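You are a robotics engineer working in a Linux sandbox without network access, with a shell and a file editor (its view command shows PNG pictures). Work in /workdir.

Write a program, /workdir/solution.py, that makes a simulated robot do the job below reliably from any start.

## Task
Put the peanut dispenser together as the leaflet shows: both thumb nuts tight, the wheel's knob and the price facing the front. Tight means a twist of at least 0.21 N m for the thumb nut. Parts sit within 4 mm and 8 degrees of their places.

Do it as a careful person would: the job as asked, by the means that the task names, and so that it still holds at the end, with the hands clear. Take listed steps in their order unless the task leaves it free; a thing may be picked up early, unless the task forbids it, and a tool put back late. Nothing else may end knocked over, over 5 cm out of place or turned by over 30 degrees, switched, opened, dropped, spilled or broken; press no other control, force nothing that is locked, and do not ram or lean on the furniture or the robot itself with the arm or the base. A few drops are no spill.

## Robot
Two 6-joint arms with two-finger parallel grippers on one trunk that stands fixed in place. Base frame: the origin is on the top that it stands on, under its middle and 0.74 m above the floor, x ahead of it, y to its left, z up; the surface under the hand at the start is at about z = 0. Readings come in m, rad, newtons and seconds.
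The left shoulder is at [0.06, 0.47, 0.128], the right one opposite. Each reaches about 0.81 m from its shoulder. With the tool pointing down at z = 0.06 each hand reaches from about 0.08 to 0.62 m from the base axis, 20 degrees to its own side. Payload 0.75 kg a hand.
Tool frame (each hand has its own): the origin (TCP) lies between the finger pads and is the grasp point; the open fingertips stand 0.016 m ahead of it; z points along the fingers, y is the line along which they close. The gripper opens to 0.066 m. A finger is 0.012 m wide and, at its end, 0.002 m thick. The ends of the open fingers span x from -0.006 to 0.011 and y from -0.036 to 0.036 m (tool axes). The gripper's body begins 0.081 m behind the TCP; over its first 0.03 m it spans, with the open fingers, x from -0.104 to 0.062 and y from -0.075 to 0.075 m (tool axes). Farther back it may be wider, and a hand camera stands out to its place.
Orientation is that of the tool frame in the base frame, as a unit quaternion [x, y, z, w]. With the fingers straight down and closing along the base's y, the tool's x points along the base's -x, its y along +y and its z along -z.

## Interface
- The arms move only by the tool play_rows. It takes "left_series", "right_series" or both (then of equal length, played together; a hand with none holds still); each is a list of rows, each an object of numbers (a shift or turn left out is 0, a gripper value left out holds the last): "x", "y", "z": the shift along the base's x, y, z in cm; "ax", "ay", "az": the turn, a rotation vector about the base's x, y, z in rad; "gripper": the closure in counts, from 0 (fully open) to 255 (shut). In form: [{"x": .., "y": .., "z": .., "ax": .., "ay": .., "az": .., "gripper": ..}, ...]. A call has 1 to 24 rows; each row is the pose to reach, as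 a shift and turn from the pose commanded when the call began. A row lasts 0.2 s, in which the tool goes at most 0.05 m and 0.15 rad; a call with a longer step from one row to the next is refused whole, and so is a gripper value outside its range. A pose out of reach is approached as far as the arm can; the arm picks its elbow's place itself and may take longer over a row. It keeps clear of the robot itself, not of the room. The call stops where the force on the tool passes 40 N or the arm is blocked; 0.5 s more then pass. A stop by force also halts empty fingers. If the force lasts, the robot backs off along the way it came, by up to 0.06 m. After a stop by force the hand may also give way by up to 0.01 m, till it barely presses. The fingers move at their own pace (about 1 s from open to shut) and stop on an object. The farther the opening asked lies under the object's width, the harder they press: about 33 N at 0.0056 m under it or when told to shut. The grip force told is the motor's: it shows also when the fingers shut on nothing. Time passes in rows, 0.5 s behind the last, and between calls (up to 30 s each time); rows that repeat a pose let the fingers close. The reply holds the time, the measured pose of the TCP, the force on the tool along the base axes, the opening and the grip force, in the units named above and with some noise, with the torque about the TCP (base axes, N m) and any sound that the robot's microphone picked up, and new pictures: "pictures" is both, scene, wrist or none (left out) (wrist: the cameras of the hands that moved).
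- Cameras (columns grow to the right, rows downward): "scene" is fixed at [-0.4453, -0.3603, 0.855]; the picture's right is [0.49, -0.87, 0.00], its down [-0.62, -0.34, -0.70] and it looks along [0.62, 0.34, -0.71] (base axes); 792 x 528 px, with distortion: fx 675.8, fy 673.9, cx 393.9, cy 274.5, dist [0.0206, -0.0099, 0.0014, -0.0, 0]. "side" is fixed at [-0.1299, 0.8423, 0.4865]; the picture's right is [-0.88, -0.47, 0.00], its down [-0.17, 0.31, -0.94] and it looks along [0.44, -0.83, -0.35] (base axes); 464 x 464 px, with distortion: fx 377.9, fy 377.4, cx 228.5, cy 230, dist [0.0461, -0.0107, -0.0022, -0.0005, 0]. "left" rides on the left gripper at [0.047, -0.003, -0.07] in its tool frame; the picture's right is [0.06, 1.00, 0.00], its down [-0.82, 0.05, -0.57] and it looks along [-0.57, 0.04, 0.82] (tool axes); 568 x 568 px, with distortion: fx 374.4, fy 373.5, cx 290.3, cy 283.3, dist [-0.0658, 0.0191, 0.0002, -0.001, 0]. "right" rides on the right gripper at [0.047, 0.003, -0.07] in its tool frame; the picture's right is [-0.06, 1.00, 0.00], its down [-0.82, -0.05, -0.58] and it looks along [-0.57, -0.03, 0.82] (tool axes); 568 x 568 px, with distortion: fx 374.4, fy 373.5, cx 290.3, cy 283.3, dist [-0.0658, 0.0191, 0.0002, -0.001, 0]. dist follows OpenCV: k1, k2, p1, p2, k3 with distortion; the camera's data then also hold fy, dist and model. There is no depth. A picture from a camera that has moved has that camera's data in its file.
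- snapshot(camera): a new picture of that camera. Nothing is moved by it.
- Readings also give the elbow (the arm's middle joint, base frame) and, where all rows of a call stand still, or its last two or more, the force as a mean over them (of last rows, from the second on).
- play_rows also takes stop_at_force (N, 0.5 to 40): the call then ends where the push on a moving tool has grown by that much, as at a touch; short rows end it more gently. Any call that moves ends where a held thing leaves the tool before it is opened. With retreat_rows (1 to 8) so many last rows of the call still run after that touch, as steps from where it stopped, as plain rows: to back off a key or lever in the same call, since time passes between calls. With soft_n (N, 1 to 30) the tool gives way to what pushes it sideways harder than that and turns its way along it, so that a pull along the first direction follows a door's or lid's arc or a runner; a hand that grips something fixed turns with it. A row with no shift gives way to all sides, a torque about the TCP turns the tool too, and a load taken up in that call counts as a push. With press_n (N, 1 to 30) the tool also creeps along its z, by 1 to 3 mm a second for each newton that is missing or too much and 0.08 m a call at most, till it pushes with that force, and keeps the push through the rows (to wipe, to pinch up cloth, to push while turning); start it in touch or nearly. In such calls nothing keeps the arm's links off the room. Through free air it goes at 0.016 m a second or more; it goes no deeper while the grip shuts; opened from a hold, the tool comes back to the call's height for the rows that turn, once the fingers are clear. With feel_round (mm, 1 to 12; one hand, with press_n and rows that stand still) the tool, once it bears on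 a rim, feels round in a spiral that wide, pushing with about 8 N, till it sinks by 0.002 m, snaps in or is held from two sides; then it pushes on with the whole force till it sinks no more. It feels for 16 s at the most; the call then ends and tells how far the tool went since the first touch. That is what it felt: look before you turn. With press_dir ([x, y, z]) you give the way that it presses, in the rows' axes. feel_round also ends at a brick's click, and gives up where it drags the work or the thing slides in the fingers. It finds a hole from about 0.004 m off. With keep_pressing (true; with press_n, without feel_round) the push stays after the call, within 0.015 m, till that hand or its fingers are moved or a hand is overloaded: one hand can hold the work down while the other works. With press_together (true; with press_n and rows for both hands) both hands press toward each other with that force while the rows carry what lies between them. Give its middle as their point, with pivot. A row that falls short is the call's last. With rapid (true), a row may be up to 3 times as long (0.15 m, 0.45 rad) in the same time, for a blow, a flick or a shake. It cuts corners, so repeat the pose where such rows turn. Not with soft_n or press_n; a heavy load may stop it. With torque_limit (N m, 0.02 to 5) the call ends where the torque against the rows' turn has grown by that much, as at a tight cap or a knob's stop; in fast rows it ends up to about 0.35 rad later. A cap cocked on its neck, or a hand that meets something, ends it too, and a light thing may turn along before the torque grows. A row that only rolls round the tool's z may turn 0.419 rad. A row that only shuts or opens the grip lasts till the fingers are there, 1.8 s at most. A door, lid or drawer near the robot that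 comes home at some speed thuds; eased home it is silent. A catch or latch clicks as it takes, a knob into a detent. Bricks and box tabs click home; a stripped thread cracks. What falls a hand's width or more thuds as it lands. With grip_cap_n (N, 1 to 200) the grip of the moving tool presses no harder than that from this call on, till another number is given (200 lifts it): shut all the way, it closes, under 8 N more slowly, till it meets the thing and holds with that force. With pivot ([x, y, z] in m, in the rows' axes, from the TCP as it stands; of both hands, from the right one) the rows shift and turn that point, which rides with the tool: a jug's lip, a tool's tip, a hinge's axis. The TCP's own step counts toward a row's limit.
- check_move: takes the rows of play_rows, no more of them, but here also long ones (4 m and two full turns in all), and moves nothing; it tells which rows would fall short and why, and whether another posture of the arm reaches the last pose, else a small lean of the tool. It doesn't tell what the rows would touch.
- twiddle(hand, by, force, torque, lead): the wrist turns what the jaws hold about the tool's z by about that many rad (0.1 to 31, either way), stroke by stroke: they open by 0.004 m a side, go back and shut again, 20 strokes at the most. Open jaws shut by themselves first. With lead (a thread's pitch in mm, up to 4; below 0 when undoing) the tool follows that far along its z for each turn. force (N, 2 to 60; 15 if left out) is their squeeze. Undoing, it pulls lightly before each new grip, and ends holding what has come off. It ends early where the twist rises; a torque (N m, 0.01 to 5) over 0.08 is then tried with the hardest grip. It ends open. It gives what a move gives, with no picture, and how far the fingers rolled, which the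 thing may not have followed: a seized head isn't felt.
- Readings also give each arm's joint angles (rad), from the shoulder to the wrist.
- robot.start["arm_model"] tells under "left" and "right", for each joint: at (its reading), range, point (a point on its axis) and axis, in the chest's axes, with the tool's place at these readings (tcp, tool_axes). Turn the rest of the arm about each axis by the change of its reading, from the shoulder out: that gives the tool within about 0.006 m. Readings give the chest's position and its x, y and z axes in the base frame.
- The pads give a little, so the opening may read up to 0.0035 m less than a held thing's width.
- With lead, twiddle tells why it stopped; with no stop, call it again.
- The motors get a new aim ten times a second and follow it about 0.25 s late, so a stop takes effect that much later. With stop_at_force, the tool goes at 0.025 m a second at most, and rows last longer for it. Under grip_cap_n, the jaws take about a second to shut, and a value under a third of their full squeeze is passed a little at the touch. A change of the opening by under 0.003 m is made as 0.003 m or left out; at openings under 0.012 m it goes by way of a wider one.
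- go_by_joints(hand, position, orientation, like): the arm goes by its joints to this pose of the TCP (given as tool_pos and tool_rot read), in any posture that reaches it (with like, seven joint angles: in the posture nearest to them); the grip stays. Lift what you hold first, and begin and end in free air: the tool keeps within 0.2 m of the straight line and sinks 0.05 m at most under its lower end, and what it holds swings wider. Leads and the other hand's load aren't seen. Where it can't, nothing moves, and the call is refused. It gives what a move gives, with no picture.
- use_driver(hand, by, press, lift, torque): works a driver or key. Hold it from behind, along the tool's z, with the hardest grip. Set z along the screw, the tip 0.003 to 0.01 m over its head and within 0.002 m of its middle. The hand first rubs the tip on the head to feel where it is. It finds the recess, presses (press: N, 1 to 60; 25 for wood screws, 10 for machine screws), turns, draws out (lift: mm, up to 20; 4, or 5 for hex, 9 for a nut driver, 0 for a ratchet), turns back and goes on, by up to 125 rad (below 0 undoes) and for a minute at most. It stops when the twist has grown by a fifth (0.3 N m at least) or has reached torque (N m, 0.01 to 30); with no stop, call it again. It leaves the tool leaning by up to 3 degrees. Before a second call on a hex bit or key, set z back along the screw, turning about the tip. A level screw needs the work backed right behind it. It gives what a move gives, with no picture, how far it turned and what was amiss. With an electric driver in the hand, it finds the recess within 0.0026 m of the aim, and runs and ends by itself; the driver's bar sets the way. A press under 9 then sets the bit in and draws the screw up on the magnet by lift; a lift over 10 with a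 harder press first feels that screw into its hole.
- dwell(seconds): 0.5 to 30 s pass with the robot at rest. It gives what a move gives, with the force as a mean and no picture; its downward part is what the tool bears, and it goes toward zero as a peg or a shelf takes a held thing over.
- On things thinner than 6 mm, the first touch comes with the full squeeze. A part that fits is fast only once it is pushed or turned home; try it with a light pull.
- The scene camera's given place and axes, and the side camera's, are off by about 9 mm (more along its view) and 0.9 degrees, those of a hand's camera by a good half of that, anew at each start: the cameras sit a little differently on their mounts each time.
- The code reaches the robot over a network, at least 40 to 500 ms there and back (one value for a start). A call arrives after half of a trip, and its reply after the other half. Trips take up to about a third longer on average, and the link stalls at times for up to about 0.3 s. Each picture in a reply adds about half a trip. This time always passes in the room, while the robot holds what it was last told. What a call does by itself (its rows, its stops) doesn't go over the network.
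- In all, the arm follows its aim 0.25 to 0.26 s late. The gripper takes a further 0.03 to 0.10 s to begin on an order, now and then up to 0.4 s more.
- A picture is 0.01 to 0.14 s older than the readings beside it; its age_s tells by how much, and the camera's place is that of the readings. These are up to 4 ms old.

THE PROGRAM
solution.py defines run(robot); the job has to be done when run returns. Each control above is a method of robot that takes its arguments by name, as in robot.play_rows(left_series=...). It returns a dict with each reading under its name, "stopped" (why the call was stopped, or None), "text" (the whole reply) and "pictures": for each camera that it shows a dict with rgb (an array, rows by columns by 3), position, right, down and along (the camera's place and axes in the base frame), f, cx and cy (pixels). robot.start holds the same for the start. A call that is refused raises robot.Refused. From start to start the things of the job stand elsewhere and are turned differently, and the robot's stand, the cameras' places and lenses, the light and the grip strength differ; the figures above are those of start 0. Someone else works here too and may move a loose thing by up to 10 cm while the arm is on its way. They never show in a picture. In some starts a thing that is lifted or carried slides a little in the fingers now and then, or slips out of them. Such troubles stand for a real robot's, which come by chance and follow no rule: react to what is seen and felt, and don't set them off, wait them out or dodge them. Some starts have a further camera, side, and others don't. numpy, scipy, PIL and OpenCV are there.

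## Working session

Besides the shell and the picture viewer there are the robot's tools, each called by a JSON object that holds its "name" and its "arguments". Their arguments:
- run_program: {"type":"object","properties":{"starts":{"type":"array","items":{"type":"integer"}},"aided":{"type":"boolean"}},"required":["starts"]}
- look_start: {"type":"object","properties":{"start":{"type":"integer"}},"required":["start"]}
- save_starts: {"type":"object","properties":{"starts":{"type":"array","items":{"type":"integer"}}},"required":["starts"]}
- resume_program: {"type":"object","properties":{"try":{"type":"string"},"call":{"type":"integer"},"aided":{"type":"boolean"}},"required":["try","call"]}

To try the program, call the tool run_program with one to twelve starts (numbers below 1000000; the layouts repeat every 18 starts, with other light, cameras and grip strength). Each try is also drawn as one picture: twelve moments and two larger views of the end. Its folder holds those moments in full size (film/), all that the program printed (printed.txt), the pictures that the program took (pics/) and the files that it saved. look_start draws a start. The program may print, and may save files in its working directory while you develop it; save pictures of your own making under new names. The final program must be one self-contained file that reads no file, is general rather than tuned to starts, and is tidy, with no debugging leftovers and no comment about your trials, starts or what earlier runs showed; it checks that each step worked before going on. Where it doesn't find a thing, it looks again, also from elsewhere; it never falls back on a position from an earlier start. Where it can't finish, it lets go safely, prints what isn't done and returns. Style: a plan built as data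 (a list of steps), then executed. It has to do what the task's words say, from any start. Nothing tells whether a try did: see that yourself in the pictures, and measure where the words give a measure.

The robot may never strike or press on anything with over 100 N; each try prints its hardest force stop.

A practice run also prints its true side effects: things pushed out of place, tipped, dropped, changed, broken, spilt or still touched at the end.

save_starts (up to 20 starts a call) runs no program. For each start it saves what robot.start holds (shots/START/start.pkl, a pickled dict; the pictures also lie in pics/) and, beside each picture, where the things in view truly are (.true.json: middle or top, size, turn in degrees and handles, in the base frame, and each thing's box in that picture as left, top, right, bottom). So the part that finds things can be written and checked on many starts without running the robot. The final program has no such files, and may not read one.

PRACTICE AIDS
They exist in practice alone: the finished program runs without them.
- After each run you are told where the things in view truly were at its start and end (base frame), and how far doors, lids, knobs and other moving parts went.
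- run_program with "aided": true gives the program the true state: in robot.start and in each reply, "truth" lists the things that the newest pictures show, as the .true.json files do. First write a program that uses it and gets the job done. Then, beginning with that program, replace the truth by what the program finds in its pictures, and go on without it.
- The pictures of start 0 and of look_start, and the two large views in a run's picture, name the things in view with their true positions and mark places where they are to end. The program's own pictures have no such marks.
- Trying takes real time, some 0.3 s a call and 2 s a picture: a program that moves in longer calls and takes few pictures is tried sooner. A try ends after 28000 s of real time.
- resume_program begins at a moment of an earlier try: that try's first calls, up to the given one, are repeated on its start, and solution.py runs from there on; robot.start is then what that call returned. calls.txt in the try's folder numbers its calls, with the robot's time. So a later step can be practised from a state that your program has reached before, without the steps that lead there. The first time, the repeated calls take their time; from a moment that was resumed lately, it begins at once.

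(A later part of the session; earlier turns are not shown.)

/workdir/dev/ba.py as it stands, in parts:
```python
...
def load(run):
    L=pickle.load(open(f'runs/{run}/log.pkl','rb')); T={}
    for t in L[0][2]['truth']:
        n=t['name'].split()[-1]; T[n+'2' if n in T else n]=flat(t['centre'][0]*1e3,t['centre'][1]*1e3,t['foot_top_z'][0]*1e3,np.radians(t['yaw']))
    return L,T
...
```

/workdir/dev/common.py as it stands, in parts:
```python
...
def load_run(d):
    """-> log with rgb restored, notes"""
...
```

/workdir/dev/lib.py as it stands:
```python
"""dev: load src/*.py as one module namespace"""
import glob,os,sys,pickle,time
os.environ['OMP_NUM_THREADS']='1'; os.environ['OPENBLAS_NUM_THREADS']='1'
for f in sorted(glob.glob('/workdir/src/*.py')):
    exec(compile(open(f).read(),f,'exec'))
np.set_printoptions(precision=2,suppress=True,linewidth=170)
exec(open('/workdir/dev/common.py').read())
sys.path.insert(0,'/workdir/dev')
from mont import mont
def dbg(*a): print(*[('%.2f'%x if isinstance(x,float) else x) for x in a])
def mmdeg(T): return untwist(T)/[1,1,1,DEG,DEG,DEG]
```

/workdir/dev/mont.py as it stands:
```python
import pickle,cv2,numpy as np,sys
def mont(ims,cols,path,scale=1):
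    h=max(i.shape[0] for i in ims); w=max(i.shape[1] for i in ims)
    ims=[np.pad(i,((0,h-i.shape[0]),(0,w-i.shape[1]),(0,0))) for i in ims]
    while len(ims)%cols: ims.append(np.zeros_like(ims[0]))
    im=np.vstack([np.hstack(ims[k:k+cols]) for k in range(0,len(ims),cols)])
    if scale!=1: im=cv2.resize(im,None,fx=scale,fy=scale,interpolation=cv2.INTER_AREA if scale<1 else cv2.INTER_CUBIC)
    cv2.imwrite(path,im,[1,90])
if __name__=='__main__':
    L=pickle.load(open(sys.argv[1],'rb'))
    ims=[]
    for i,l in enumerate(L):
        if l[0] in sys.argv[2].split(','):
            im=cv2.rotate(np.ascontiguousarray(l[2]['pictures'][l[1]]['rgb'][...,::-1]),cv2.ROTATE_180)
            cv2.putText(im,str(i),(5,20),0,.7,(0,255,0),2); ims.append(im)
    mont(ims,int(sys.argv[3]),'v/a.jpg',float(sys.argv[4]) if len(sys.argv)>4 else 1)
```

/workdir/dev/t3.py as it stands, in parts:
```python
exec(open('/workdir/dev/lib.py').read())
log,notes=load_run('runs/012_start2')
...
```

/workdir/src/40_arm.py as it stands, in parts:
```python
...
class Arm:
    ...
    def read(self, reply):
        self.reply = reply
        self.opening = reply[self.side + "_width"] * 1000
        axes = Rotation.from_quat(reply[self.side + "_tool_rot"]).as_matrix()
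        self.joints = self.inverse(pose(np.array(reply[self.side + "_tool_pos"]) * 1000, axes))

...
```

View /workdir/runs/017_start3/film.png

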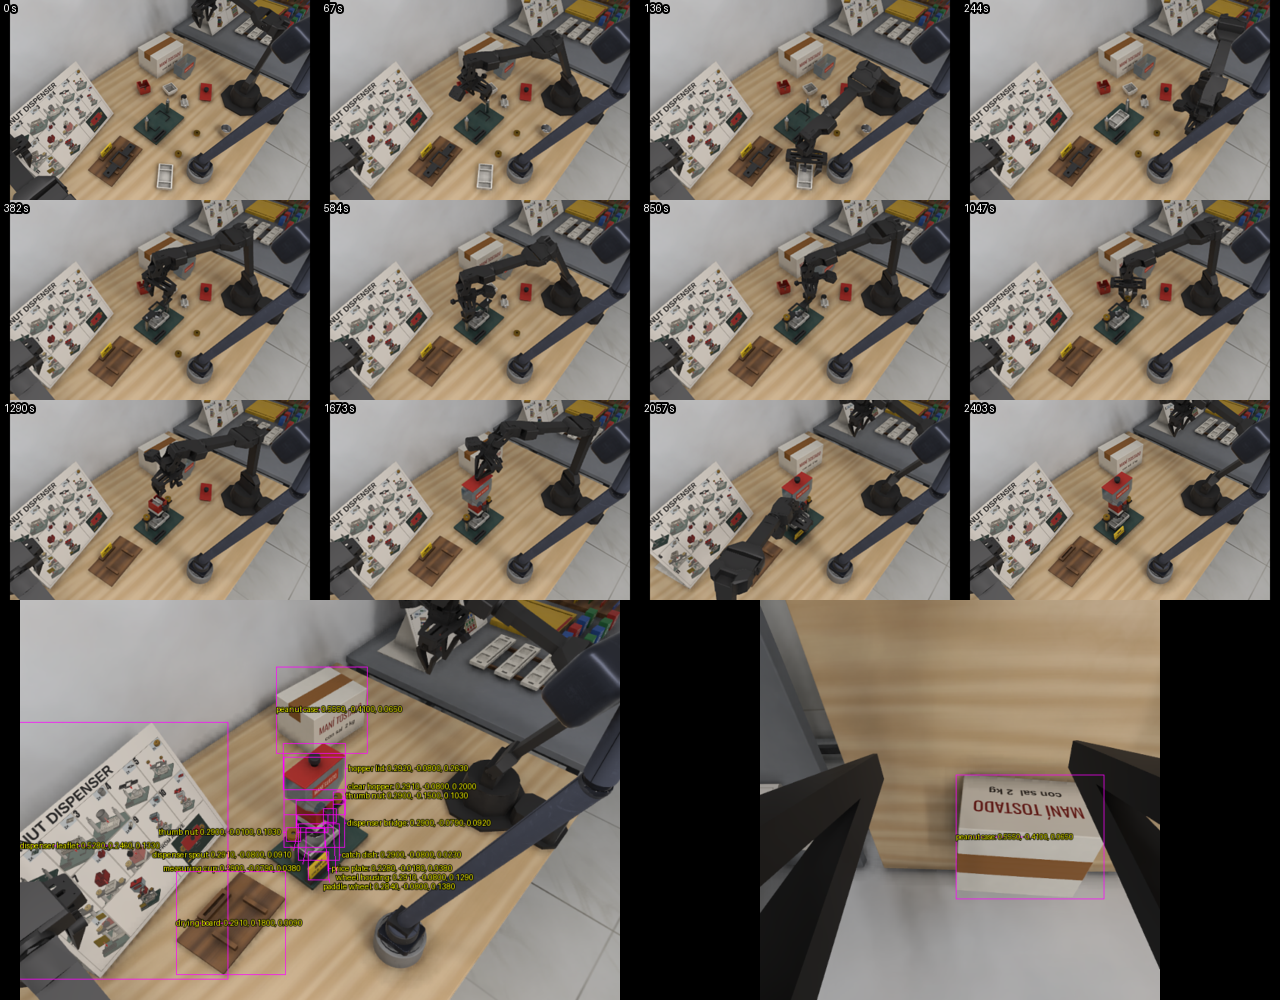

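```bash
cd /workdir && grep -E "FETCH|ATTEMPT|STROKE|twists|placed|TROUBLE|CHECKPOINT|gripped" runs/017_start3/dbg.txt | cut -c1-170
```

```text
[50 101s] CHECKPOINT 0 call 50 real 103s cpu 21s
[50 101s] FETCH dish right tilt 10.00 [np.float64(0.97)] None
[70 147s] gripped 56.80 32.70 [0.37 0.   0.11]
[93 179s] ATTEMPT dish [0. 0.] [ 0.82 -0.59  0.91] -0.09 q2 1.78
[103 190s] placed dish 0.85 0.30 -0.16 [-0.29 -0.07 -0.33  0.25  0.06  0.2 ]
[103 190s] CHECKPOINT 1 call 103 real 182s cpu 23s
[103 190s] FETCH cup right tilt 0.00 [0.0] None
[105 195s] TROUBLE the cup is not where it was
[117 219s] FETCH cup right tilt 0.00 [0.0] None
[135 242s] gripped 42.80 32.90 [ 1.21  0.   -1.32]
[153 266s] ATTEMPT cup [0. 0.] [ 2.53 -0.95  9.35] -0.15 q2 1.59
[166 281s] placed cup 0.75 2.08 0.77 [-1.83  0.16  0.52 -0.07 -0.66 -0.54]
[166 281s] CHECKPOINT 2 call 166 real 262s cpu 25s
[166 281s] FETCH bridge left tilt -40.00 [np.float64(1.19), inf] None
[184 310s] gripped 58.80 33.20 [-0.07 -0.   -1.09]
[204 344s] ATTEMPT bridge [0. 0.] [ 1.68  0.39 19.81] 4.81 q2 1.42
[211 351s] ATTEMPT bridge [0. 0.] [-0.82  0.35 11.89] -3.11 q2 1.43
[224 365s] placed bridge 0.74 1.17 7.45 [ 1.18 -0.04  7.16  0.05 -0.19  0.61]
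[224 365s] TROUBLE the bridge does not sit right
[229 372s] FETCH bridge right tilt 0.00 [np.float64(0.0)] None
[247 400s] gripped 58.80 32.60 [-0.55 -0.   -0.9 ]
[264 419s] ATTEMPT bridge [0. 0.] [ 0.24  0.59 14.96] -0.04 q2 1.47
[275 431s] placed bridge 0.65 0.96 -0.70 [-0.88  0.26 -1.54 -0.29 -0.52  0.14]
[275 431s] CHECKPOINT 3 call 275 real 395s cpu 29s
[275 431s] FETCH left nut right tilt 20.00 [np.float64(0.87), np.float64(0.87)] None
[297 461s] gripped 28.90 33.40 [-0.99  0.   -0.84]
[320 491s] ATTEMPT left nut [0. 0.] [-0.96  0.36  8.04] -0.46 q2 1.47
[331 504s] placed nut 0.86 0.03 8.70 [ 0.02 -0.02  8.69 -0.   -0.04 -0.  ]
[345 537s] STROKE 7.61 0.00 28.60 2.47 [ 0.68 -0.03  9.3 ] q2 1.10
[360 570s] STROKE 6.63 0.00 28.90 2.47 [0.1  0.71 9.44] q2 1.09
[377 605s] STROKE 5.66 0.00 28.90 2.47 [ 0.21  0.75 11.9 ] q2 1.10
[389 634s] STROKE 4.49 0.00 26.90 2.47 [0.14 0.18 6.31] q2 1.11
[406 669s] STROKE 3.34 0.00 26.90 2.47 [0.08 0.51 7.7 ] q2 1.10
[418 698s] STROKE 2.28 0.00 26.90 2.47 [0.15 0.26 6.15] q2 1.10
[431 728s] STROKE 1.48 0.00 26.90 2.47 [0.12 0.75 9.27] q2 1.10
[451 759s]    twists [0.   0.38 0.36]
[451 759s] STROKE 0.27 0.37 26.90 -2.73 [0.51 0.66 6.7 ] q2 1.09
[457 767s] CHECKPOINT 4 call 457 real 726s cpu 38s
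[457 767s] FETCH right nut right tilt 0.00 [np.float64(0.29)] None
[477 797s] gripped 26.90 33.10 [0.26 0.   0.35]
[489 815s] ATTEMPT right nut [0. 0.] [0.89 0.48 8.94] 0.44 q2 1.76
[501 828s] placed nut 0.78 0.46 6.99 [ 0.47  0.32  6.61 -0.45 -1.45 -0.47]
[521 869s] STROKE 6.98 0.00 26.90 2.47 [ 0.68 -0.38  6.69] q2 1.73
[535 900s] STROKE 6.13 0.00 26.90 2.47 [0.38 0.94 8.17] q2 1.73
[548 931s] STROKE 4.93 0.00 26.90 2.47 [0.33 0.48 8.9 ] q2 1.73
[562 962s] STROKE 3.75 0.00 26.90 2.47 [-0.    1.04  7.9 ] q2 1.73
[574 991s] STROKE 3.18 0.00 26.90 2.47 [0.08 1.35 6.51] q2 1.73
[585 1018s] STROKE 1.84 0.00 26.90 2.47 [0.5  0.77 8.23] q2 1.74
[601 1051s]    twists [0.   0.13 0.33 0.4 ]
[601 1051s] STROKE 0.72 0.36 26.90 1.97 [-0.37  1.25  8.69] q2 1.73
[607 1059s] CHECKPOINT 5 call 607 real 1044s cpu 44s
[607 1059s] FETCH spout right tilt 0.00 [np.float64(0.24)] None
[625 1084s] gripped 54.70 33.00 [-0.11 -0.    0.23]
[657 1128s] ATTEMPT spout [0. 0.] [ 0.49 -0.48  0.9 ] 0.40 q2 1.50
[666 1138s] placed spout 0.63 0.06 0.01 [ 0.04 -0.01 -0.03  0.05  0.03 -0.54]
[666 1138s] CHECKPOINT 6 call 666 real 1114s cpu 47s
[666 1138s] FETCH housing right tilt 0.00 [np.float64(0.26)] None
[688 1171s] gripped 55.10 32.80 [-1.28  0.   -1.42]
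[709 1198s] ATTEMPT housing [0. 0.] [-0.05  0.71  3.23] -1.27 q2 1.38
[721 1212s] placed housing 0.78 0.83 0.16 [ 0.71 -0.26  0.    0.2   0.11 -0.15]
[721 1212s] CHECKPOINT 7 call 721 real 1182s cpu 51s
[721 1212s] FETCH wheel right tilt -10.00 [np.float64(0.45)] None
[741 1238s] gripped 27.50 32.80 [ 0.67 -0.   -0.31]
[760 1269s] ATTEMPT wheel [0. 0.] [ 0.96  0.01 15.81] 0.31 q2 1.53
[772 1284s] placed wheel 0.69 0.84 4.12 [-2.98 -1.07  0.8  -0.79 10.18 -0.24]
[772 1284s] TROUBLE the wheel does not sit right
[777 1291s] FETCH wheel right tilt -10.00 [np.float64(0.47)] None
[791 1309s] gripped 27.50 32.90 [-0.02  0.   -1.97]
[816 1341s] ATTEMPT wheel [0. 0.] [-0.99 -0.28 14.55] -0.95 q2 1.56
[827 1354s] placed wheel 0.70 0.47 2.30 [ 2.44  0.13 -0.63 -0.08 -9.53 -0.24]
[827 1354s] CHECKPOINT 8 call 827 real 1332s cpu 67s
[827 1354s] FETCH hopper right tilt 20.00 [np.float64(0.63)] None
[844 1378s] gripped 55.10 33.30 [-0.38  0.   -0.95]
[881 1433s] ATTEMPT hopper [0. 0.] [-1.89  1.37  7.38] 2.88 q2 1.33
[898 1454s] ATTEMPT hopper [0. 0.] [-1.52 -0.84  8.39] 3.89 q2 1.35
[914 1474s] ATTEMPT hopper [0. 0.] [0.19 0.02 9.38] 4.88 q2 1.37
[927 1490s] ATTEMPT hopper [0. 0.] [-2.16 -0.01  9.  ] 4.50 q2 1.34
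[948 1515s] ATTEMPT hopper [0. 0.] [-0.01  0.51  7.75] 3.25 q2 1.35
[967 1538s] ATTEMPT hopper [ 0.  -0.5] [-0.49 -1.74  8.65] 4.15 q2 1.32
[984 1559s] ATTEMPT hopper [ 0.25 -0.5 ] [-1.54 -0.19  9.83] 5.33 q2 1.31
[1002 1581s] ATTEMPT hopper [ 0.5 -0.5] [-0.71 -0.34  9.43] 4.93 q2 1.36
[1014 1595s] ATTEMPT hopper [ 0.75 -0.5 ] [-0.85 -0.69  9.68] 5.18 q2 1.36
[1021 1604s] ATTEMPT hopper [ 1.   -0.25] [-0.29  1.39  9.31] 4.81 q2 1.32
[1032 1617s] ATTEMPT hopper [ 1.   -0.25] [ 0.95 -0.22  4.3 ] -0.20 q2 1.36
[1044 1632s] placed hopper 0.81 2.41 0.52 [ 1.49 -0.2  -0.62  1.21  0.54  0.06]
[1044 1632s] CHECKPOINT 9 call 1044 real 1785s cpu 88s
[1044 1632s] FETCH lid right tilt -30.00 [0.75] None
[1059 1652s] gripped 22.40 33.00 [-0.47 -0.   -0.37]
[1082 1688s] ATTEMPT lid [0. 0.] [-1.25  0.82  2.67] -1.83 q2 1.46
[1094 1702s] placed lid 0.82 2.42 0.03 [ 2.49 -0.18 -0.54 -0.69 -0.22 -0.4 ]
[1094 1702s] CHECKPOINT 10 call 1094 real 1896s cpu 91s
[1094 1702s] FETCH plate left tilt 30.00 [0.75] None
[1121 1742s] gripped 4.80 32.50 [-0.19  0.    0.39]
[1136 1764s] ATTEMPT plate [0. 0.] [ 1.77 -0.3   7.68] 0.18 q2 1.65
[1147 1778s] placed plate 0.95 0.41 3.34 [-0.16 -0.15  3.17  0.7   0.28 -0.04]
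[1147 1778s] TROUBLE the plate does not sit right
[1152 1786s] FETCH plate left tilt 30.00 [np.float64(1.47), np.float64(2.54)] None
[1176 1821s] gripped 4.80 32.80 [ 1.22 -0.   -2.41]
[1199 1851s] ATTEMPT plate [0. 0.] [ 0.25  0.17 10.2 ] 2.70 q2 1.63
[1205 1859s] ATTEMPT plate [-0.25 -0.25] [-0.88  0.08 10.04] 2.54 q2 1.64
[1209 1865s] ATTEMPT plate [ 0.25 -0.5 ] [ 1.86  0.05 12.9 ] 5.40 q2 1.63
[1217 1876s] ATTEMPT plate [ 0.  -0.5] [ 2.02 -0.26 10.93] 3.43 q2 1.64
[1233 1896s] ATTEMPT plate [ 0.  -0.5] [-1.83  1.25 10.04] 2.54 q2 1.65
[1241 1906s] ATTEMPT plate [ 0.  -0.5] [0.74 0.12 9.69] 2.19 q2 1.65
[1257 1926s] ATTEMPT plate [ 0.   -0.75] [ 1.58 -0.07 15.39] 7.89 q2 1.66
[1268 1940s] ATTEMPT plate [-0.25 -0.75] [-0.6  -0.08 10.48] 2.98 q2 1.66
[1284 1960s] ATTEMPT plate [ 0. -1.] [-1.56  0.89 10.58] 3.08 q2 1.67
[1300 1980s] ATTEMPT plate [ 0. -1.] [ 1.43 -0.24 10.45] 2.95 q2 1.66
[1316 2000s] ATTEMPT plate [ 0. -1.] [  1.59 -11.3   11.73] 4.23 q2 1.68
[1332 2020s] ATTEMPT plate [ 0. -1.] [ 3.   -3.31 15.65] 8.15 q2 1.69
[1348 2040s] ATTEMPT plate [ 0. -1.] [ 0.42 -0.43  5.67] -1.83 q2 1.66
[1359 2055s] placed plate 0.86 9.39 0.22 [ 2.69 -6.42 -0.69  6.55  1.48 -0.18]
[1359 2055s] TROUBLE the plate does not sit right
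[1364 2063s] FETCH plate left tilt 30.00 [0.75] None
[1399 2105s] gripped 4.80 33.00 [ 1.27  0.   -1.61]
[1413 2124s] ATTEMPT plate [0. 0.] [ 1.71 -0.03  8.89] 1.39 q2 1.64
[1425 2138s] placed plate 0.85 0.32 3.90 [ 0.07 -0.16  3.52  0.23 -0.75 -0.15]
[1425 2138s] TROUBLE the plate does not sit right
[1430 2146s] FETCH plate left tilt 30.00 [np.float64(1.5), np.float64(2.65)] None
[1452 2177s] gripped 4.80 32.90 [ 3.45  0.   -2.57]
[1467 2197s] ATTEMPT plate [0. 0.] [ 2.43 -0.35  7.19] -0.31 q2 1.65
[1478 2211s] placed plate 0.84 0.17 3.05 [ 0.03 -0.03  2.77 -0.05 -0.54 -0.53]
[1478 2211s] TROUBLE the plate does not sit right
[1483 2219s] FETCH plate left tilt 30.00 [np.float64(1.62), np.float64(2.77)] None
[1502 2246s] gripped 4.80 32.80 [ 0.79  0.   -0.28]
[1516 2265s] ATTEMPT plate [0. 0.] [1.02 0.2  8.17] 0.67 q2 1.65
[1536 2290s] ATTEMPT plate [-0.25  0.  ] [ 1.54 -0.14 11.83] 4.33 q2 1.67
[1544 2300s] ATTEMPT plate [-0.25  0.  ] [0.4  0.12 9.91] 2.41 q2 1.67
[1551 2309s] ATTEMPT plate [-0.5  0. ] [-0.98 -0.05  9.83] 2.33 q2 1.68
[1560 2320s] ATTEMPT plate [-0.25 -0.25] [0.45 0.21 9.02] 1.52 q2 1.67
[1567 2329s] ATTEMPT plate [-0.25 -0.75] [-0.23 -0.24  9.23] 1.73 q2 1.68
[1577 2342s] ATTEMPT plate [-0.5  1. ] [-1.17  0.58  9.73] 2.23 q2 1.70
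[1593 2361s] ATTEMPT plate [ 0.   -1.25] [ 2.75 -1.58 16.7 ] 9.20 q2 1.69
[1609 2381s] ATTEMPT plate [ 0.   -1.25] [-1.42  0.88  4.2 ] -3.30 q2 1.70
[1620 2395s] placed plate 0.57 1.62 2.43 [ 0.07  1.03  2.24 -1.59  0.25  0.84]
[1620 2395s] CHECKPOINT 11 call 1620 real 3444s cpu 179s
```

```bash
cd /workdir && for s in 2 8 1; do echo == $s; grep -E "FETCH|ATTEMPT|twists|placed|TROUBLE" runs/017_start$s/dbg.txt | cut -c1-120 | grep -v "plate" ; done
```

```text
== 2
[50 112s] FETCH dish left tilt 0.00 [np.float64(3.26), np.float64(1.9)] [ 80. 120.]
[93 205s] FETCH dish right tilt 10.00 [np.float64(1.16), np.float64(1.92)] None
[146 298s] ATTEMPT dish [0. 0.] [ 0.06 -1.09  4.03] 3.03 q2 1.72
[155 309s] ATTEMPT dish [0.   0.25] [ 0.27 -0.12  0.27] -0.73 q2 1.71
[166 323s] placed dish 0.87 1.03 -0.42 [-0.65  0.82 -0.53  0.19 -0.02 -0.05]
[166 323s] FETCH cup right tilt 0.00 [0.0] None
[196 373s] ATTEMPT cup [0. 0.] [ 2.5  -0.62  8.39] -1.11 q2 1.52
[209 391s] placed cup 0.71 2.73 0.78 [-2.44  0.65  0.57 -0.15 -0.52  0.28]
[209 391s] FETCH bridge left tilt 40.00 [np.float64(1.04), inf] None
[248 460s] ATTEMPT bridge [0. 0.] [ 0.56 -0.08 15.28] 0.28 q2 1.42
[261 477s] placed bridge 0.72 0.80 0.22 [-0.13 -0.89 -0.6  -1.4   0.2  -0.13]
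[261 477s] FETCH left nut right tilt 20.00 [np.float64(0.9), np.float64(0.9)] None
[298 548s] ATTEMPT left nut [0. 0.] [-1.38 -0.58  8.54] 0.04 q2 1.40
[309 563s] placed nut 0.87 0.36 8.86 [ 0.16 -0.34  8.68  0.06 -0.7  -0.01]
[410 807s]    twists [0.   0.18 0.38 0.41]
[416 817s] FETCH right nut right tilt 0.00 [np.float64(0.29)] None
[449 870s] ATTEMPT right nut [0. 0.] [-0.82  1.4  11.64] 3.14 q2 1.67
[453 875s] ATTEMPT right nut [0. 0.] [ 0.78 -0.44  8.12] -0.38 q2 1.67
[465 891s] placed nut 0.79 0.66 6.92 [ 0.74 -0.18  6.52  1.09 -1.14  0.41]
[551 1116s]    twists [0.   0.2  0.35 0.41]
[557 1126s] FETCH spout right tilt 10.00 [np.float64(0.62)] None
[560 1130s] TROUBLE the spout is not where it was
[573 1163s] FETCH spout right tilt 20.00 [np.float64(1.13), np.float64(1.63)] None
[624 1253s] ATTEMPT spout [0. 0.] [ 0.24 -0.19 -0.27] -0.77 q2 1.72
[632 1263s] placed spout 0.63 0.43 -0.54 [ 0.32 -0.26 -0.73  0.21 -0.17  0.21]
[632 1263s] FETCH housing right tilt 30.00 [1.35, np.float64(2.06)] None
[661 1322s] ATTEMPT housing [0. 0.] [ 0.06 -0.41  3.88] -0.62 q2 1.80
[673 1338s] placed housing 0.79 1.05 0.29 [-0.75  1.06 -0.08  0.53  0.23 -0.29]
[673 1338s] FETCH wheel right tilt -10.00 [np.float64(0.45)] None
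[704 1385s] ATTEMPT wheel [0. 0.] [ 0.24 -0.96 15.34] -0.16 q2 1.47
[715 1400s] placed wheel 0.73 0.70 2.69 [-3.01  0.77 -0.44  0.24  9.97 -0.05]
[715 1400s] TROUBLE the wheel does not sit right
[720 1408s] FETCH wheel right tilt -20.00 [0.5] None
[753 1454s] ATTEMPT wheel [0. 0.] [-1.94  0.91 17.36] 1.86 q2 1.55
[762 1467s] ATTEMPT wheel [0. 0.] [-1.92  0.44 16.17] 0.67 q2 1.56
[776 1488s] placed wheel 0.77 0.42 2.48 [ 2.35 -0.09 -0.38  0.11 -9.17 -0.13]
[776 1488s] FETCH hopper right tilt -30.00 [0.75] None
[798 1526s] TROUBLE the dispenser is not where it was
[819 1561s] FETCH hopper right tilt -30.00 [0.75] None
[850 1614s] TROUBLE the dispenser is not where it was
[871 1649s] FETCH hopper right tilt -30.00 [0.75] None
[895 1692s] TROUBLE the dispenser is not where it was
[916 1726s] FETCH hopper right tilt -30.00 [0.75] None
[938 1767s] TROUBLE the dispenser is not where it was
[960 1802s] FETCH hopper right tilt -30.00 [0.75] None
[985 1848s] TROUBLE the dispenser is not where it was
[1006 1882s] FETCH hopper right tilt -30.00 [0.75] None
[1035 1932s] TROUBLE the dispenser is not where it was
== 8
[49 109s] FETCH dish left tilt 10.00 [np.float64(1.36), np.float64(1.89)] None
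[91 186s] ATTEMPT dish [0. 0.] [2.06 0.9  4.34] 3.34 q2 1.20
[97 192s] ATTEMPT dish [0. 0.] [-0.8  -0.06  0.  ] -1.00 q2 1.21
[108 205s] placed dish 0.89 0.43 -0.01 [ 0.45  0.13 -0.34  0.35 -0.17 -0.09]
[108 205s] FETCH cup left tilt 20.00 [np.float64(0.71)] None
[146 257s] ATTEMPT cup [0. 0.] [ 0.19 -1.04  9.26] -0.24 q2 1.37
[159 273s] placed cup 0.84 0.61 0.26 [0.49 0.26 0.17 0.11 0.23 0.05]
[159 273s] FETCH bridge left tilt 30.00 [0.75] None
[205 332s] ATTEMPT bridge [0. 0.] [ 0.74  0.21 18.79] 3.79 q2 1.43
[223 353s] ATTEMPT bridge [-0.25  0.  ] [ 0.73 -0.17 19.07] 4.07 q2 1.43
[228 359s] ATTEMPT bridge [-0.5  0. ] [-1.24 -0.55 12.88] -2.12 q2 1.44
[241 374s] placed bridge 0.76 0.90 -0.27 [-0.54 -0.67 -0.7   0.6  -0.18  0.23]
[241 374s] FETCH left nut left tilt 10.00 [np.float64(1.09), np.float64(1.68), np.float64(0.7)] None
[284 432s] ATTEMPT left nut [0. 0.] [-1.1 -0.6  8.5] 0.00 q2 1.40
[296 447s] placed nut 0.80 0.91 7.24 [-1.15 -0.21  6.85 -0.3   1.53  0.06]
[403 676s]    twists [0.   0.2  0.29 0.36 0.32]
[409 684s] FETCH right nut right tilt 0.00 [np.float64(0.29)] None
[471 772s] ATTEMPT right nut [0. 0.] [-0.28  0.31 10.65] 2.15 q2 1.50
[476 777s] ATTEMPT right nut [ 0.25 -0.25] [ 0.14 -0.55  7.2 ] -1.30 q2 1.51
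[487 790s] placed nut 0.80 0.21 7.26 [ 0.07 -0.13  6.9  -0.04 -1.41 -0.49]
[591 1021s]    twists [0.   0.19 0.33 0.44]
[597 1030s] FETCH spout right tilt -20.00 [np.float64(0.91)] None
[647 1095s] ATTEMPT spout [0. 0.] [ 0.05 -0.16  0.15] -0.35 q2 1.55
[658 1108s] placed spout 0.75 0.44 0.16 [-0.27  0.06 -0.24  0.35 -0.46 -0.82]
[658 1108s] FETCH housing right tilt 30.00 [np.float64(0.89)] None
[704 1169s] ATTEMPT housing [0. 0.] [-1.17 -0.77  4.77] 0.27 q2 1.37
[716 1183s] placed housing 0.83 1.46 0.35 [-1.16  0.69 -0.09  0.42 -0.48  0.62]
[716 1183s] FETCH wheel right tilt 20.00 [np.float64(0.76)] None
[775 1260s] ATTEMPT wheel [0. 0.] [ 0.88 -0.1  14.43] -1.07 q2 1.34
[790 1279s] placed wheel 0.69 0.70 2.78 [-2.7   0.42 -0.34 -0.9   9.36 -0.11]
[790 1279s] TROUBLE the wheel does not sit right
[795 1286s] FETCH wheel right tilt 20.00 [np.float64(0.78)] None
[833 1335s] ATTEMPT wheel [0. 0.] [ 0.05  1.42 12.2 ] -3.30 q2 1.36
[843 1348s] placed wheel 0.53 0.42 0.18 [-0.26  0.52 -0.41  0.38  1.42 -0.4 ]
[843 1348s] FETCH hopper right tilt 30.00 [np.float64(0.99)] None
[877 1403s] ATTEMPT hopper [0. 0.] [ 0.45 -1.17  3.14] -1.36 q2 1.41
[886 1414s] placed hopper 0.80 1.55 -2.05 [-0.17  0.34 -3.51 -0.68 -1.09 -0.56]
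[886 1414s] FETCH lid right tilt 40.00 [np.float64(1.0), 1.4] None
[909 1456s] TROUBLE the dispenser is not where it was
[913 1462s] TROUBLE the right arm has no clear way
[917 1468s] TROUBLE the right arm has no clear way
[919 1470s] TROUBLE the right arm has no clear way
[921 1473s] TROUBLE the right arm has no clear way
[922 1475s] TROUBLE the right arm has no clear way
== 1
[48 107s] FETCH dish left tilt 0.00 [np.float64(2.13), np.float64(1.81)] [110. -60.]
[86 180s] FETCH dish right tilt 10.00 [np.float64(0.93)] None
[140 256s] ATTEMPT dish [0. 0.] [ 1.08 -0.39  2.93] 1.93 q2 1.36
[149 266s] ATTEMPT dish [-0.25  0.  ] [ 0.69 -0.68 -0.  ] -1.00 q2 1.40
[157 275s] placed dish 0.88 0.85 -0.44 [ 0.41 -0.74 -0.51  0.01  0.08 -0.04]
[157 275s] FETCH cup right tilt 20.00 [0.5] None
[198 333s] ATTEMPT cup [0. 0.] [-0.92  1.04  9.42] -0.08 q2 1.46
[211 349s] placed cup 0.80 0.50 0.74 [-0.1  -0.05  0.31 -0.42 -1.05 -0.2 ]
[211 349s] FETCH bridge left tilt -40.00 [1.0] None
[258 420s] ATTEMPT bridge [0. 0.] [-0.14  0.51 15.24] 0.24 q2 1.47
[272 435s] placed bridge 0.69 1.81 -1.40 [ 1.8   0.25 -1.61  0.16 -0.11  0.29]
[272 435s] FETCH left nut left tilt 20.00 [np.float64(0.87), np.float64(0.9)] None
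[308 486s] ATTEMPT left nut [0. 0.] [-0.43  0.25 11.61] 3.11 q2 1.53
[320 500s] ATTEMPT left nut [ 0.25 -0.25] [0.45 0.27 8.9 ] 0.40 q2 1.58
[333 515s] placed nut 0.89 1.93 9.91 [ 1.68  0.66  9.72 -0.29  0.68  0.02]
[441 743s]    twists [0.   0.17 0.24 0.3  0.37]
[447 752s] FETCH right nut right tilt 0.00 [np.float64(0.56)] None
[480 804s] ATTEMPT right nut [0. 0.] [-0.11  0.13 11.1 ] 2.60 q2 1.30
[486 810s] ATTEMPT right nut [ 0.25 -0.25] [-0.21 -0.25 11.29] 2.79 q2 1.31
[501 828s] ATTEMPT right nut [0.75 0.  ] [ 0.83 -0.77 11.42] 2.92 q2 1.32
[520 851s] ATTEMPT right nut [0.25 0.75] [-0.73 -0.02 10.94] 2.44 q2 1.31
[529 861s] ATTEMPT right nut [0.5  0.75] [-0.7   0.73 11.49] 2.99 q2 1.31
[544 879s] ATTEMPT right nut [0.75 0.75] [ 0.34  0.71 11.23] 2.73 q2 1.31
[553 889s] ATTEMPT right nut [-0.5  -1.25] [-0.54 -1.12 11.28] 2.78 q2 1.31
[561 898s] ATTEMPT right nut [1.25 0.25] [2.45 0.01 6.66] -1.84 q2 1.34
[572 911s] placed nut 0.80 2.54 6.66 [ 2.54  0.18  6.64  0.03 -0.08  0.53]
[683 1148s]    twists [0.   0.09 0.27 0.36 0.43]
[689 1157s] FETCH spout right tilt 30.00 [np.float64(1.03), np.float64(1.46)] None
[740 1225s] ATTEMPT spout [0. 0.] [ 0.26 -0.65  0.52] 0.02 q2 1.54
[749 1235s] placed spout 0.70 0.16 -0.29 [-0.19 -0.17 -0.52 -0.06  0.42 -0.58]
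[749 1235s] FETCH housing right tilt 40.00 [np.float64(1.18), np.float64(1.71)] None
[790 1297s] ATTEMPT housing [0. 0.] [-2.03 -0.39 10.82] 6.32 q2 1.40
[800 1309s] ATTEMPT housing [0. 0.] [-1.53 -0.43  2.53] -1.97 q2 1.40
[811 1322s] placed housing 0.80 0.27 0.83 [-0.14  0.18  0.42  0.04  0.81 -0.76]
[811 1322s] FETCH wheel right tilt 0.00 [np.float64(2.75), np.float64(1.48)] [140.   0.]
[853 1382s] FETCH wheel right tilt 30.00 [np.float64(1.04), np.float64(1.57)] None
[910 1466s] ATTEMPT wheel [0. 0.] [ 0.97  0.46 15.61] 0.11 q2 1.36
[922 1480s] placed wheel 0.74 1.26 -0.69 [-0.61  1.13 -0.71  0.04  0.02  0.14]
[922 1480s] FETCH hopper right tilt 40.00 [np.float64(1.27), np.float64(2.21)] None
[973 1554s] ATTEMPT hopper [0. 0.] [-1.15  2.21 12.18] 7.68 q2 1.37
[983 1567s] ATTEMPT hopper [0. 0.] [-0.25  0.12  4.87] 0.37 q2 1.38
[992 1577s] placed hopper 0.84 1.48 -4.49 [-1.02  0.37 -5.18  0.36 -0.49  0.33]
[992 1577s] FETCH lid right tilt 40.00 [np.float64(1.44), np.float64(1.63)] None
[1038 1646s] ATTEMPT lid [0. 0.] [-1.54  1.57  3.26] -1.24 q2 1.32
[1050 1659s] placed lid 0.89 1.83 0.53 [ 0.48  1.63 -0.04 -0.55 -0.28  0.1 ]
```

```bash
cd /workdir && python -c "
import json
d=json.load(open('start0/pics/000_scene.true.json')) if __import__('os').path.exists('start0/pics/000_scene.true.json') else json.load(open(sorted(__import__('glob').glob('shots/2/pics/*.true.json'))[0]))
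print(d.keys())
for k,v in d.items():
    if k!='things': print(k,v)
for t in d['things'][:20]: print(t)
" | cut -c1-420; ls runs/017_start3 runs/017_start3/film; nproc; free -g
```

```text
dict_keys(['time_s', 'things'])
time_s 0.0
{'name': 'catch dish', 'centre': [0.373, 0.137, 0.009], 'size': [0.1, 0.058, 0.018], 'yaw': 62.0, 'tilt': 0, 'foot_top_z': [0.0, 0.018]}
{'name': 'measuring cup', 'centre': [0.176, -0.228, 0.02], 'size': [0.045, 0.044, 0.04], 'yaw': -8.0, 'tilt': 0, 'foot_top_z': [0.0, 0.04]}
{'name': 'dispenser bridge', 'centre': [0.207, 0.197, 0.022], 'size': [0.17, 0.06, 0.008], 'yaw': -86.0, 'tilt': 0, 'foot_top_z': [0.018, 0.026]}
{'name': 'price plate', 'centre': [0.277, 0.202, 0.03], 'size': [0.06, 0.006, 0.042], 'yaw': -86.0, 'tilt': 0, 'foot_top_z': [0.009, 0.051]}
{'name': 'dispenser spout', 'centre': [0.495, -0.169, 0.021], 'size': [0.056, 0.056, 0.042], 'yaw': -108.0, 'tilt': 0, 'foot_top_z': [0.0, 0.042]}
{'name': 'wheel housing', 'centre': [0.159, -0.349, 0.025], 'size': [0.056, 0.056, 0.05], 'yaw': -160.0, 'tilt': 0, 'foot_top_z': [0.0, 0.05]}
{'name': 'paddle wheel', 'centre': [0.267, -0.267, 0.017], 'size': [0.038, 0.079, 0.034], 'yaw': -104.0, 'tilt': 0, 'foot_top_z': [0.0, 0.034]}
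{'name': 'clear hopper', 'centre': [0.34, -0.401, 0.054], 'size': [0.12, 0.056, 0.108], 'yaw': 112.0, 'tilt': 0, 'foot_top_z': [0.0, 0.108]}
{'name': 'hopper lid', 'centre': [0.213, -0.526, 0.017], 'size': [0.122, 0.058, 0.034], 'yaw': -106.0, 'tilt': 0, 'foot_top_z': [0.0, 0.034]}
{'name': 'thumb nut', 'centre': [0.098, -0.009, 0.008], 'size': [0.03, 0.03, 0.015], 'yaw': -58.0, 'tilt': 0, 'foot_top_z': [0.0, 0.015]}
{'name': 'thumb nut', 'centre': [0.178, -0.093, 0.008], 'size': [0.03, 0.03, 0.015], 'yaw': 2.0, 'tilt': 0, 'foot_top_z': [0.0, 0.015]}
{'name': 'peanut case', 'centre': [0.555, -0.41, 0.065], 'size': [0.2, 0.15, 0.13], 'yaw': -95.0, 'tilt': 0, 'foot_top_z': [0.0, 0.13]}
{'name': 'drying board', 'centre': [0.229, 0.198, 0.009], 'size': [0.2, 0.125, 0.018], 'yaw': -86.0, 'tilt': 0, 'foot_top_z': [0.0, 0.018]}
{'name': 'dispenser leaflet', 'centre': [0.595, 0.152, 0.133], 'size': [0.42, 0.193, 0.265], 'yaw': -87.0, 'tilt': 0, 'foot_top_z': [0.0, 0.265], 'box': [-7, 234, 176, 579]}
{'name': 'dispenser foot', 'centre': [0.28, -0.08, 0.054], 'size': [0.2, 0.14, 0.108], 'yaw': -90.0, 'tilt': 0, 'foot_top_z': [0.0, 0.108]}
runs/017_start3:
calls.txt
ck0.pkl
ck1.pkl
ck10.pkl
ck11.pkl
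ck2.pkl
ck3.pkl
ck4.pkl
ck5.pkl
ck6.pkl
ck7.pkl
ck8.pkl
ck9.pkl
dbg.txt
film
film.png
log.pkl
moves.pkl
pics
printed.txt
solution.py

runs/017_start3/film:
00_0s.png
01_67s.png
02_136s.png
03_244s.png
04_382s.png
05_584s.png
06_850s.png
07_1047s.png
08_1290s.png
09_1673s.png
10_2057s.png
11_2403s.png
2
               total        used        free      shared  buff/cache   available
Mem:               3           0           3           0           0           3
Swap:              0           0           0
```

```bash
cd /workdir && awk '/CHECKPOINT 8/{f=1} f' runs/017_start2/dbg.txt | grep -vE "poise|lower|candidate" | head -30 | cut -c1-150; echo; awk '/CHECKPOINT 8/{f=1} f' runs/017_start8/dbg.txt | grep -vE "poise|lower|candidate" | head -40 | cut -c1-150; ls runs/017_start2/pics | tail -5
```

```text
[776 1488s] CHECKPOINT 8 call 776 real 1491s cpu 71s
[776 1488s] FETCH hopper right tilt -30.00 [0.75] None
[779 1496s] take hopper 0.86 [ 0.04 -0.78 -0.77  0.15  0.31 -0.07]
[785 1504s] take hopper 0.70 [ 0.54  0.17 -0.14  0.02 -0.17  0.11]
[793 1516s] gripped 55.10 33.00 [-0.29 -0.   -1.38]
[798 1526s]    in hand 0.60 629 [-0.07  0.02 -0.16  0.75  0.67 -0.48]
[798 1526s]    track 0.00 0 [ 0. -0. -0.  0. -0. -0.]
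[798 1526s] TROUBLE the dispenser is not where it was
[806 1543s]    in hand 0.66 629 [-0.01 -0.   -0.    0.01 -0.02  0.01]
[819 1561s] take hopper 0.88 [ 0.53  0.12  1.43  0.27  0.07 -0.  ]
[819 1561s] FETCH hopper right tilt -30.00 [0.75] None
[823 1572s] take hopper 0.84 [-0.77  0.3   0.48 -0.11  0.5  -0.04]
[826 1576s] take hopper 0.74 [ 0.04 -0.23 -0.07 -0.06 -0.   -0.01]
[843 1600s] gripped 55.10 33.20 [ 0.76 -0.    0.12]
[850 1614s]    in hand 0.58 655 [-0.57 -0.01 -0.2   0.45  0.12 -0.06]
[850 1614s]    track 0.00 0 [ 0.  0. -0. -0. -0. -0.]
[850 1614s] TROUBLE the dispenser is not where it was
[858 1631s]    in hand 0.66 657 [-0.    0.03 -0.05  0.22 -0.04 -0.12]
[871 1649s] take hopper 0.89 [0.8  0.08 1.43 0.29 0.17 0.04]
[871 1649s] FETCH hopper right tilt -30.00 [0.75] None
[875 1660s] take hopper 0.85 [-0.52  0.1   0.5  -0.11  0.34  0.06]
[878 1664s] take hopper 0.74 [-0.01 -0.02 -0.2   0.04  0.05 -0.01]
[886 1675s] gripped 55.10 32.90 [ 0.93  0.   -1.43]
[893 1690s]    in hand 0.58 642 [-0.65 -0.04 -1.3  -0.32 -0.5   0.64]
[893 1690s]    track 0.80 62 [-0.94 -1.05 -0.06  0.24  0.12  0.05]
[893 1690s]    host 0.92 31 [ 0.02  0.   -0.   -0.    0.   -0.01]
[893 1690s] aim hopper [ 0.81 -0.92 28.57 -0.65 -0.57 -0.29]
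[895 1692s]    in hand 0.59 640 [ 0.09  0.03 -0.03  0.01  0.11  0.  ]
[895 1692s]    track 0.00 0 [ 0. -0.  0. -0.  0. -0.]
[895 1692s] TROUBLE the dispenser is not where it was

[843 1348s] CHECKPOINT 8 call 843 real 1334s cpu 59s
[843 1348s] FETCH hopper right tilt 30.00 [np.float64(0.99)] None
[847 1361s] take hopper 0.80 [ 1.79 -0.26  1.48 -0.32  0.01  0.03]
[850 1364s] take hopper 0.78 [ 0.16  0.43  0.11  0.13 -0.1   0.02]
[861 1379s] gripped 55.30 24.00 [1.15 0.   0.15]
[866 1387s]    in hand 0.74 483 [-0.06 -0.02  0.07 -0.01 -0.14 -0.29]
[866 1387s]    track 0.62 691 [-0.05 -0.43  1.29  0.53 -0.55  0.24]
[866 1387s]    host 0.00 0 [-0. -0. -0. -0. -0. -0.]
[866 1387s] aim hopper [ 0.81  0.34 26.47 -0.57 -1.28 -0.22]
[870 1393s]    in hand 0.73 483 [-0.09 -0.    0.02  0.    0.03  0.  ]
[870 1393s]    track 0.64 576 [-0.82 -0.34  1.    0.6  -0.38  0.2 ]
[870 1393s]    host 0.00 0 [-0.  0.  0. -0. -0.  0.]
[870 1393s] aim hopper [ 0.18  1.4  10.89 -0.11 -0.08 -0.38]
[877 1403s] ATTEMPT hopper [0. 0.] [ 0.45 -1.17  3.14] -1.36 q2 1.41
[879 1404s]    in hand 0.76 484 [ 0.04 -0.01  0.03  0.02 -0.09  0.01]
[879 1404s]    track 0.67 408 [-1.66 -0.96  0.31 -0.27 -0.01  0.31]
[879 1404s]    host 0.00 0 [-0. -0.  0. -0. -0. -0.]
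[879 1404s] aim hopper [-0.23  0.25 -1.77 -0.53 -0.67 -0.57]
[886 1414s]    track 0.67 481 [-0.54  0.24  1.35  0.28  0.23  0.05]
[886 1414s] placed hopper 0.80 1.55 -2.05 [-0.17  0.34 -3.51 -0.68 -1.09 -0.56]
[886 1414s] CHECKPOINT 9 call 886 real 1404s cpu 65s
[886 1414s] FETCH lid right tilt 40.00 [np.float64(1.0), 1.4] None
[890 1424s] take lid 0.89 [ 0.02  1.16  1.04  0.39 -0.04 -0.12]
[896 1431s] take lid 0.88 [-0.43 -0.33 -0.    0.07 -0.04  0.  ]
[902 1439s] gripped 22.40 23.80 [ 0.24  0.   -1.49]
[909 1456s]    in hand 0.89 158 [ 0.32 -0.03 -0.87  0.82 -0.58  0.98]
[909 1456s]    track 0.00 0 [ 0.  0. -0. -0.  0.  0.]
[909 1456s] TROUBLE the dispenser is not where it was
[913 1462s] TROUBLE the right arm has no clear way
[917 1468s] TROUBLE the right arm has no clear way
[919 1470s] TROUBLE the right arm has no clear way
[921 1473s] TROUBLE the right arm has no clear way
[922 1475s] TROUBLE the right arm has no clear way
[922 1475s] Traceback (most recent call last):
  File "solution.py", line 1725, in run
    checkpoint(job,k); job.do(PLAN[k])
                       ~~~~~~^^^^^^^^^
  File "solution.py", line 1613, in do
    raise self.troubled
  File "solution.py", line 1602, in do
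978_right.png
982_right.json
982_right.png
985_right.json
985_right.png
```

```bash
cd /workdir && cat > dev/pic.py <<'E'
exec(open('/workdir/dev/lib.py').read())
# pic.py run:call ... [-c cols] -> raw pictures
args=sys.argv[1:]; cols=3; sc=1.0
if '-c' in args: i=args.index('-c'); cols=int(args[i+1]); del args[i:i+2]
if '-s' in args: i=args.index('-s'); sc=float(args[i+1]); del args[i:i+2]
ims=[]; cache={}
import glob
for a in args:
    r,calls=a.split(':'); d=glob.glob('/workdir/runs/'+r.replace('_','_start'))[0]
    if d not in cache: cache[d]=load_run(d)
    log,notes=cache[d]
    for c in calls.split(','):
        n,name,kw,rep=[l for l in log if l[0]<=int(c) and l[3]['pictures']][-1]
        for cam,v in rep['pictures'].items():
            im=cv2.rotate(np.ascontiguousarray(v['rgb'][...,::-1]),cv2.ROTATE_180); cv2.putText(im,'%s:%d %s'%(r,n,cam),(5,20),0,.6,(0,255,255),2); ims.append(im)
if os.path.exists('v/a.jpg'): os.remove('v/a.jpg')
mont(ims,cols,'v/a.jpg',sc)
E
python dev/pic.py 017_2:798,850 017_8:877,886,909 017_3:881 -s 0.9
```

```text
(no output)
```

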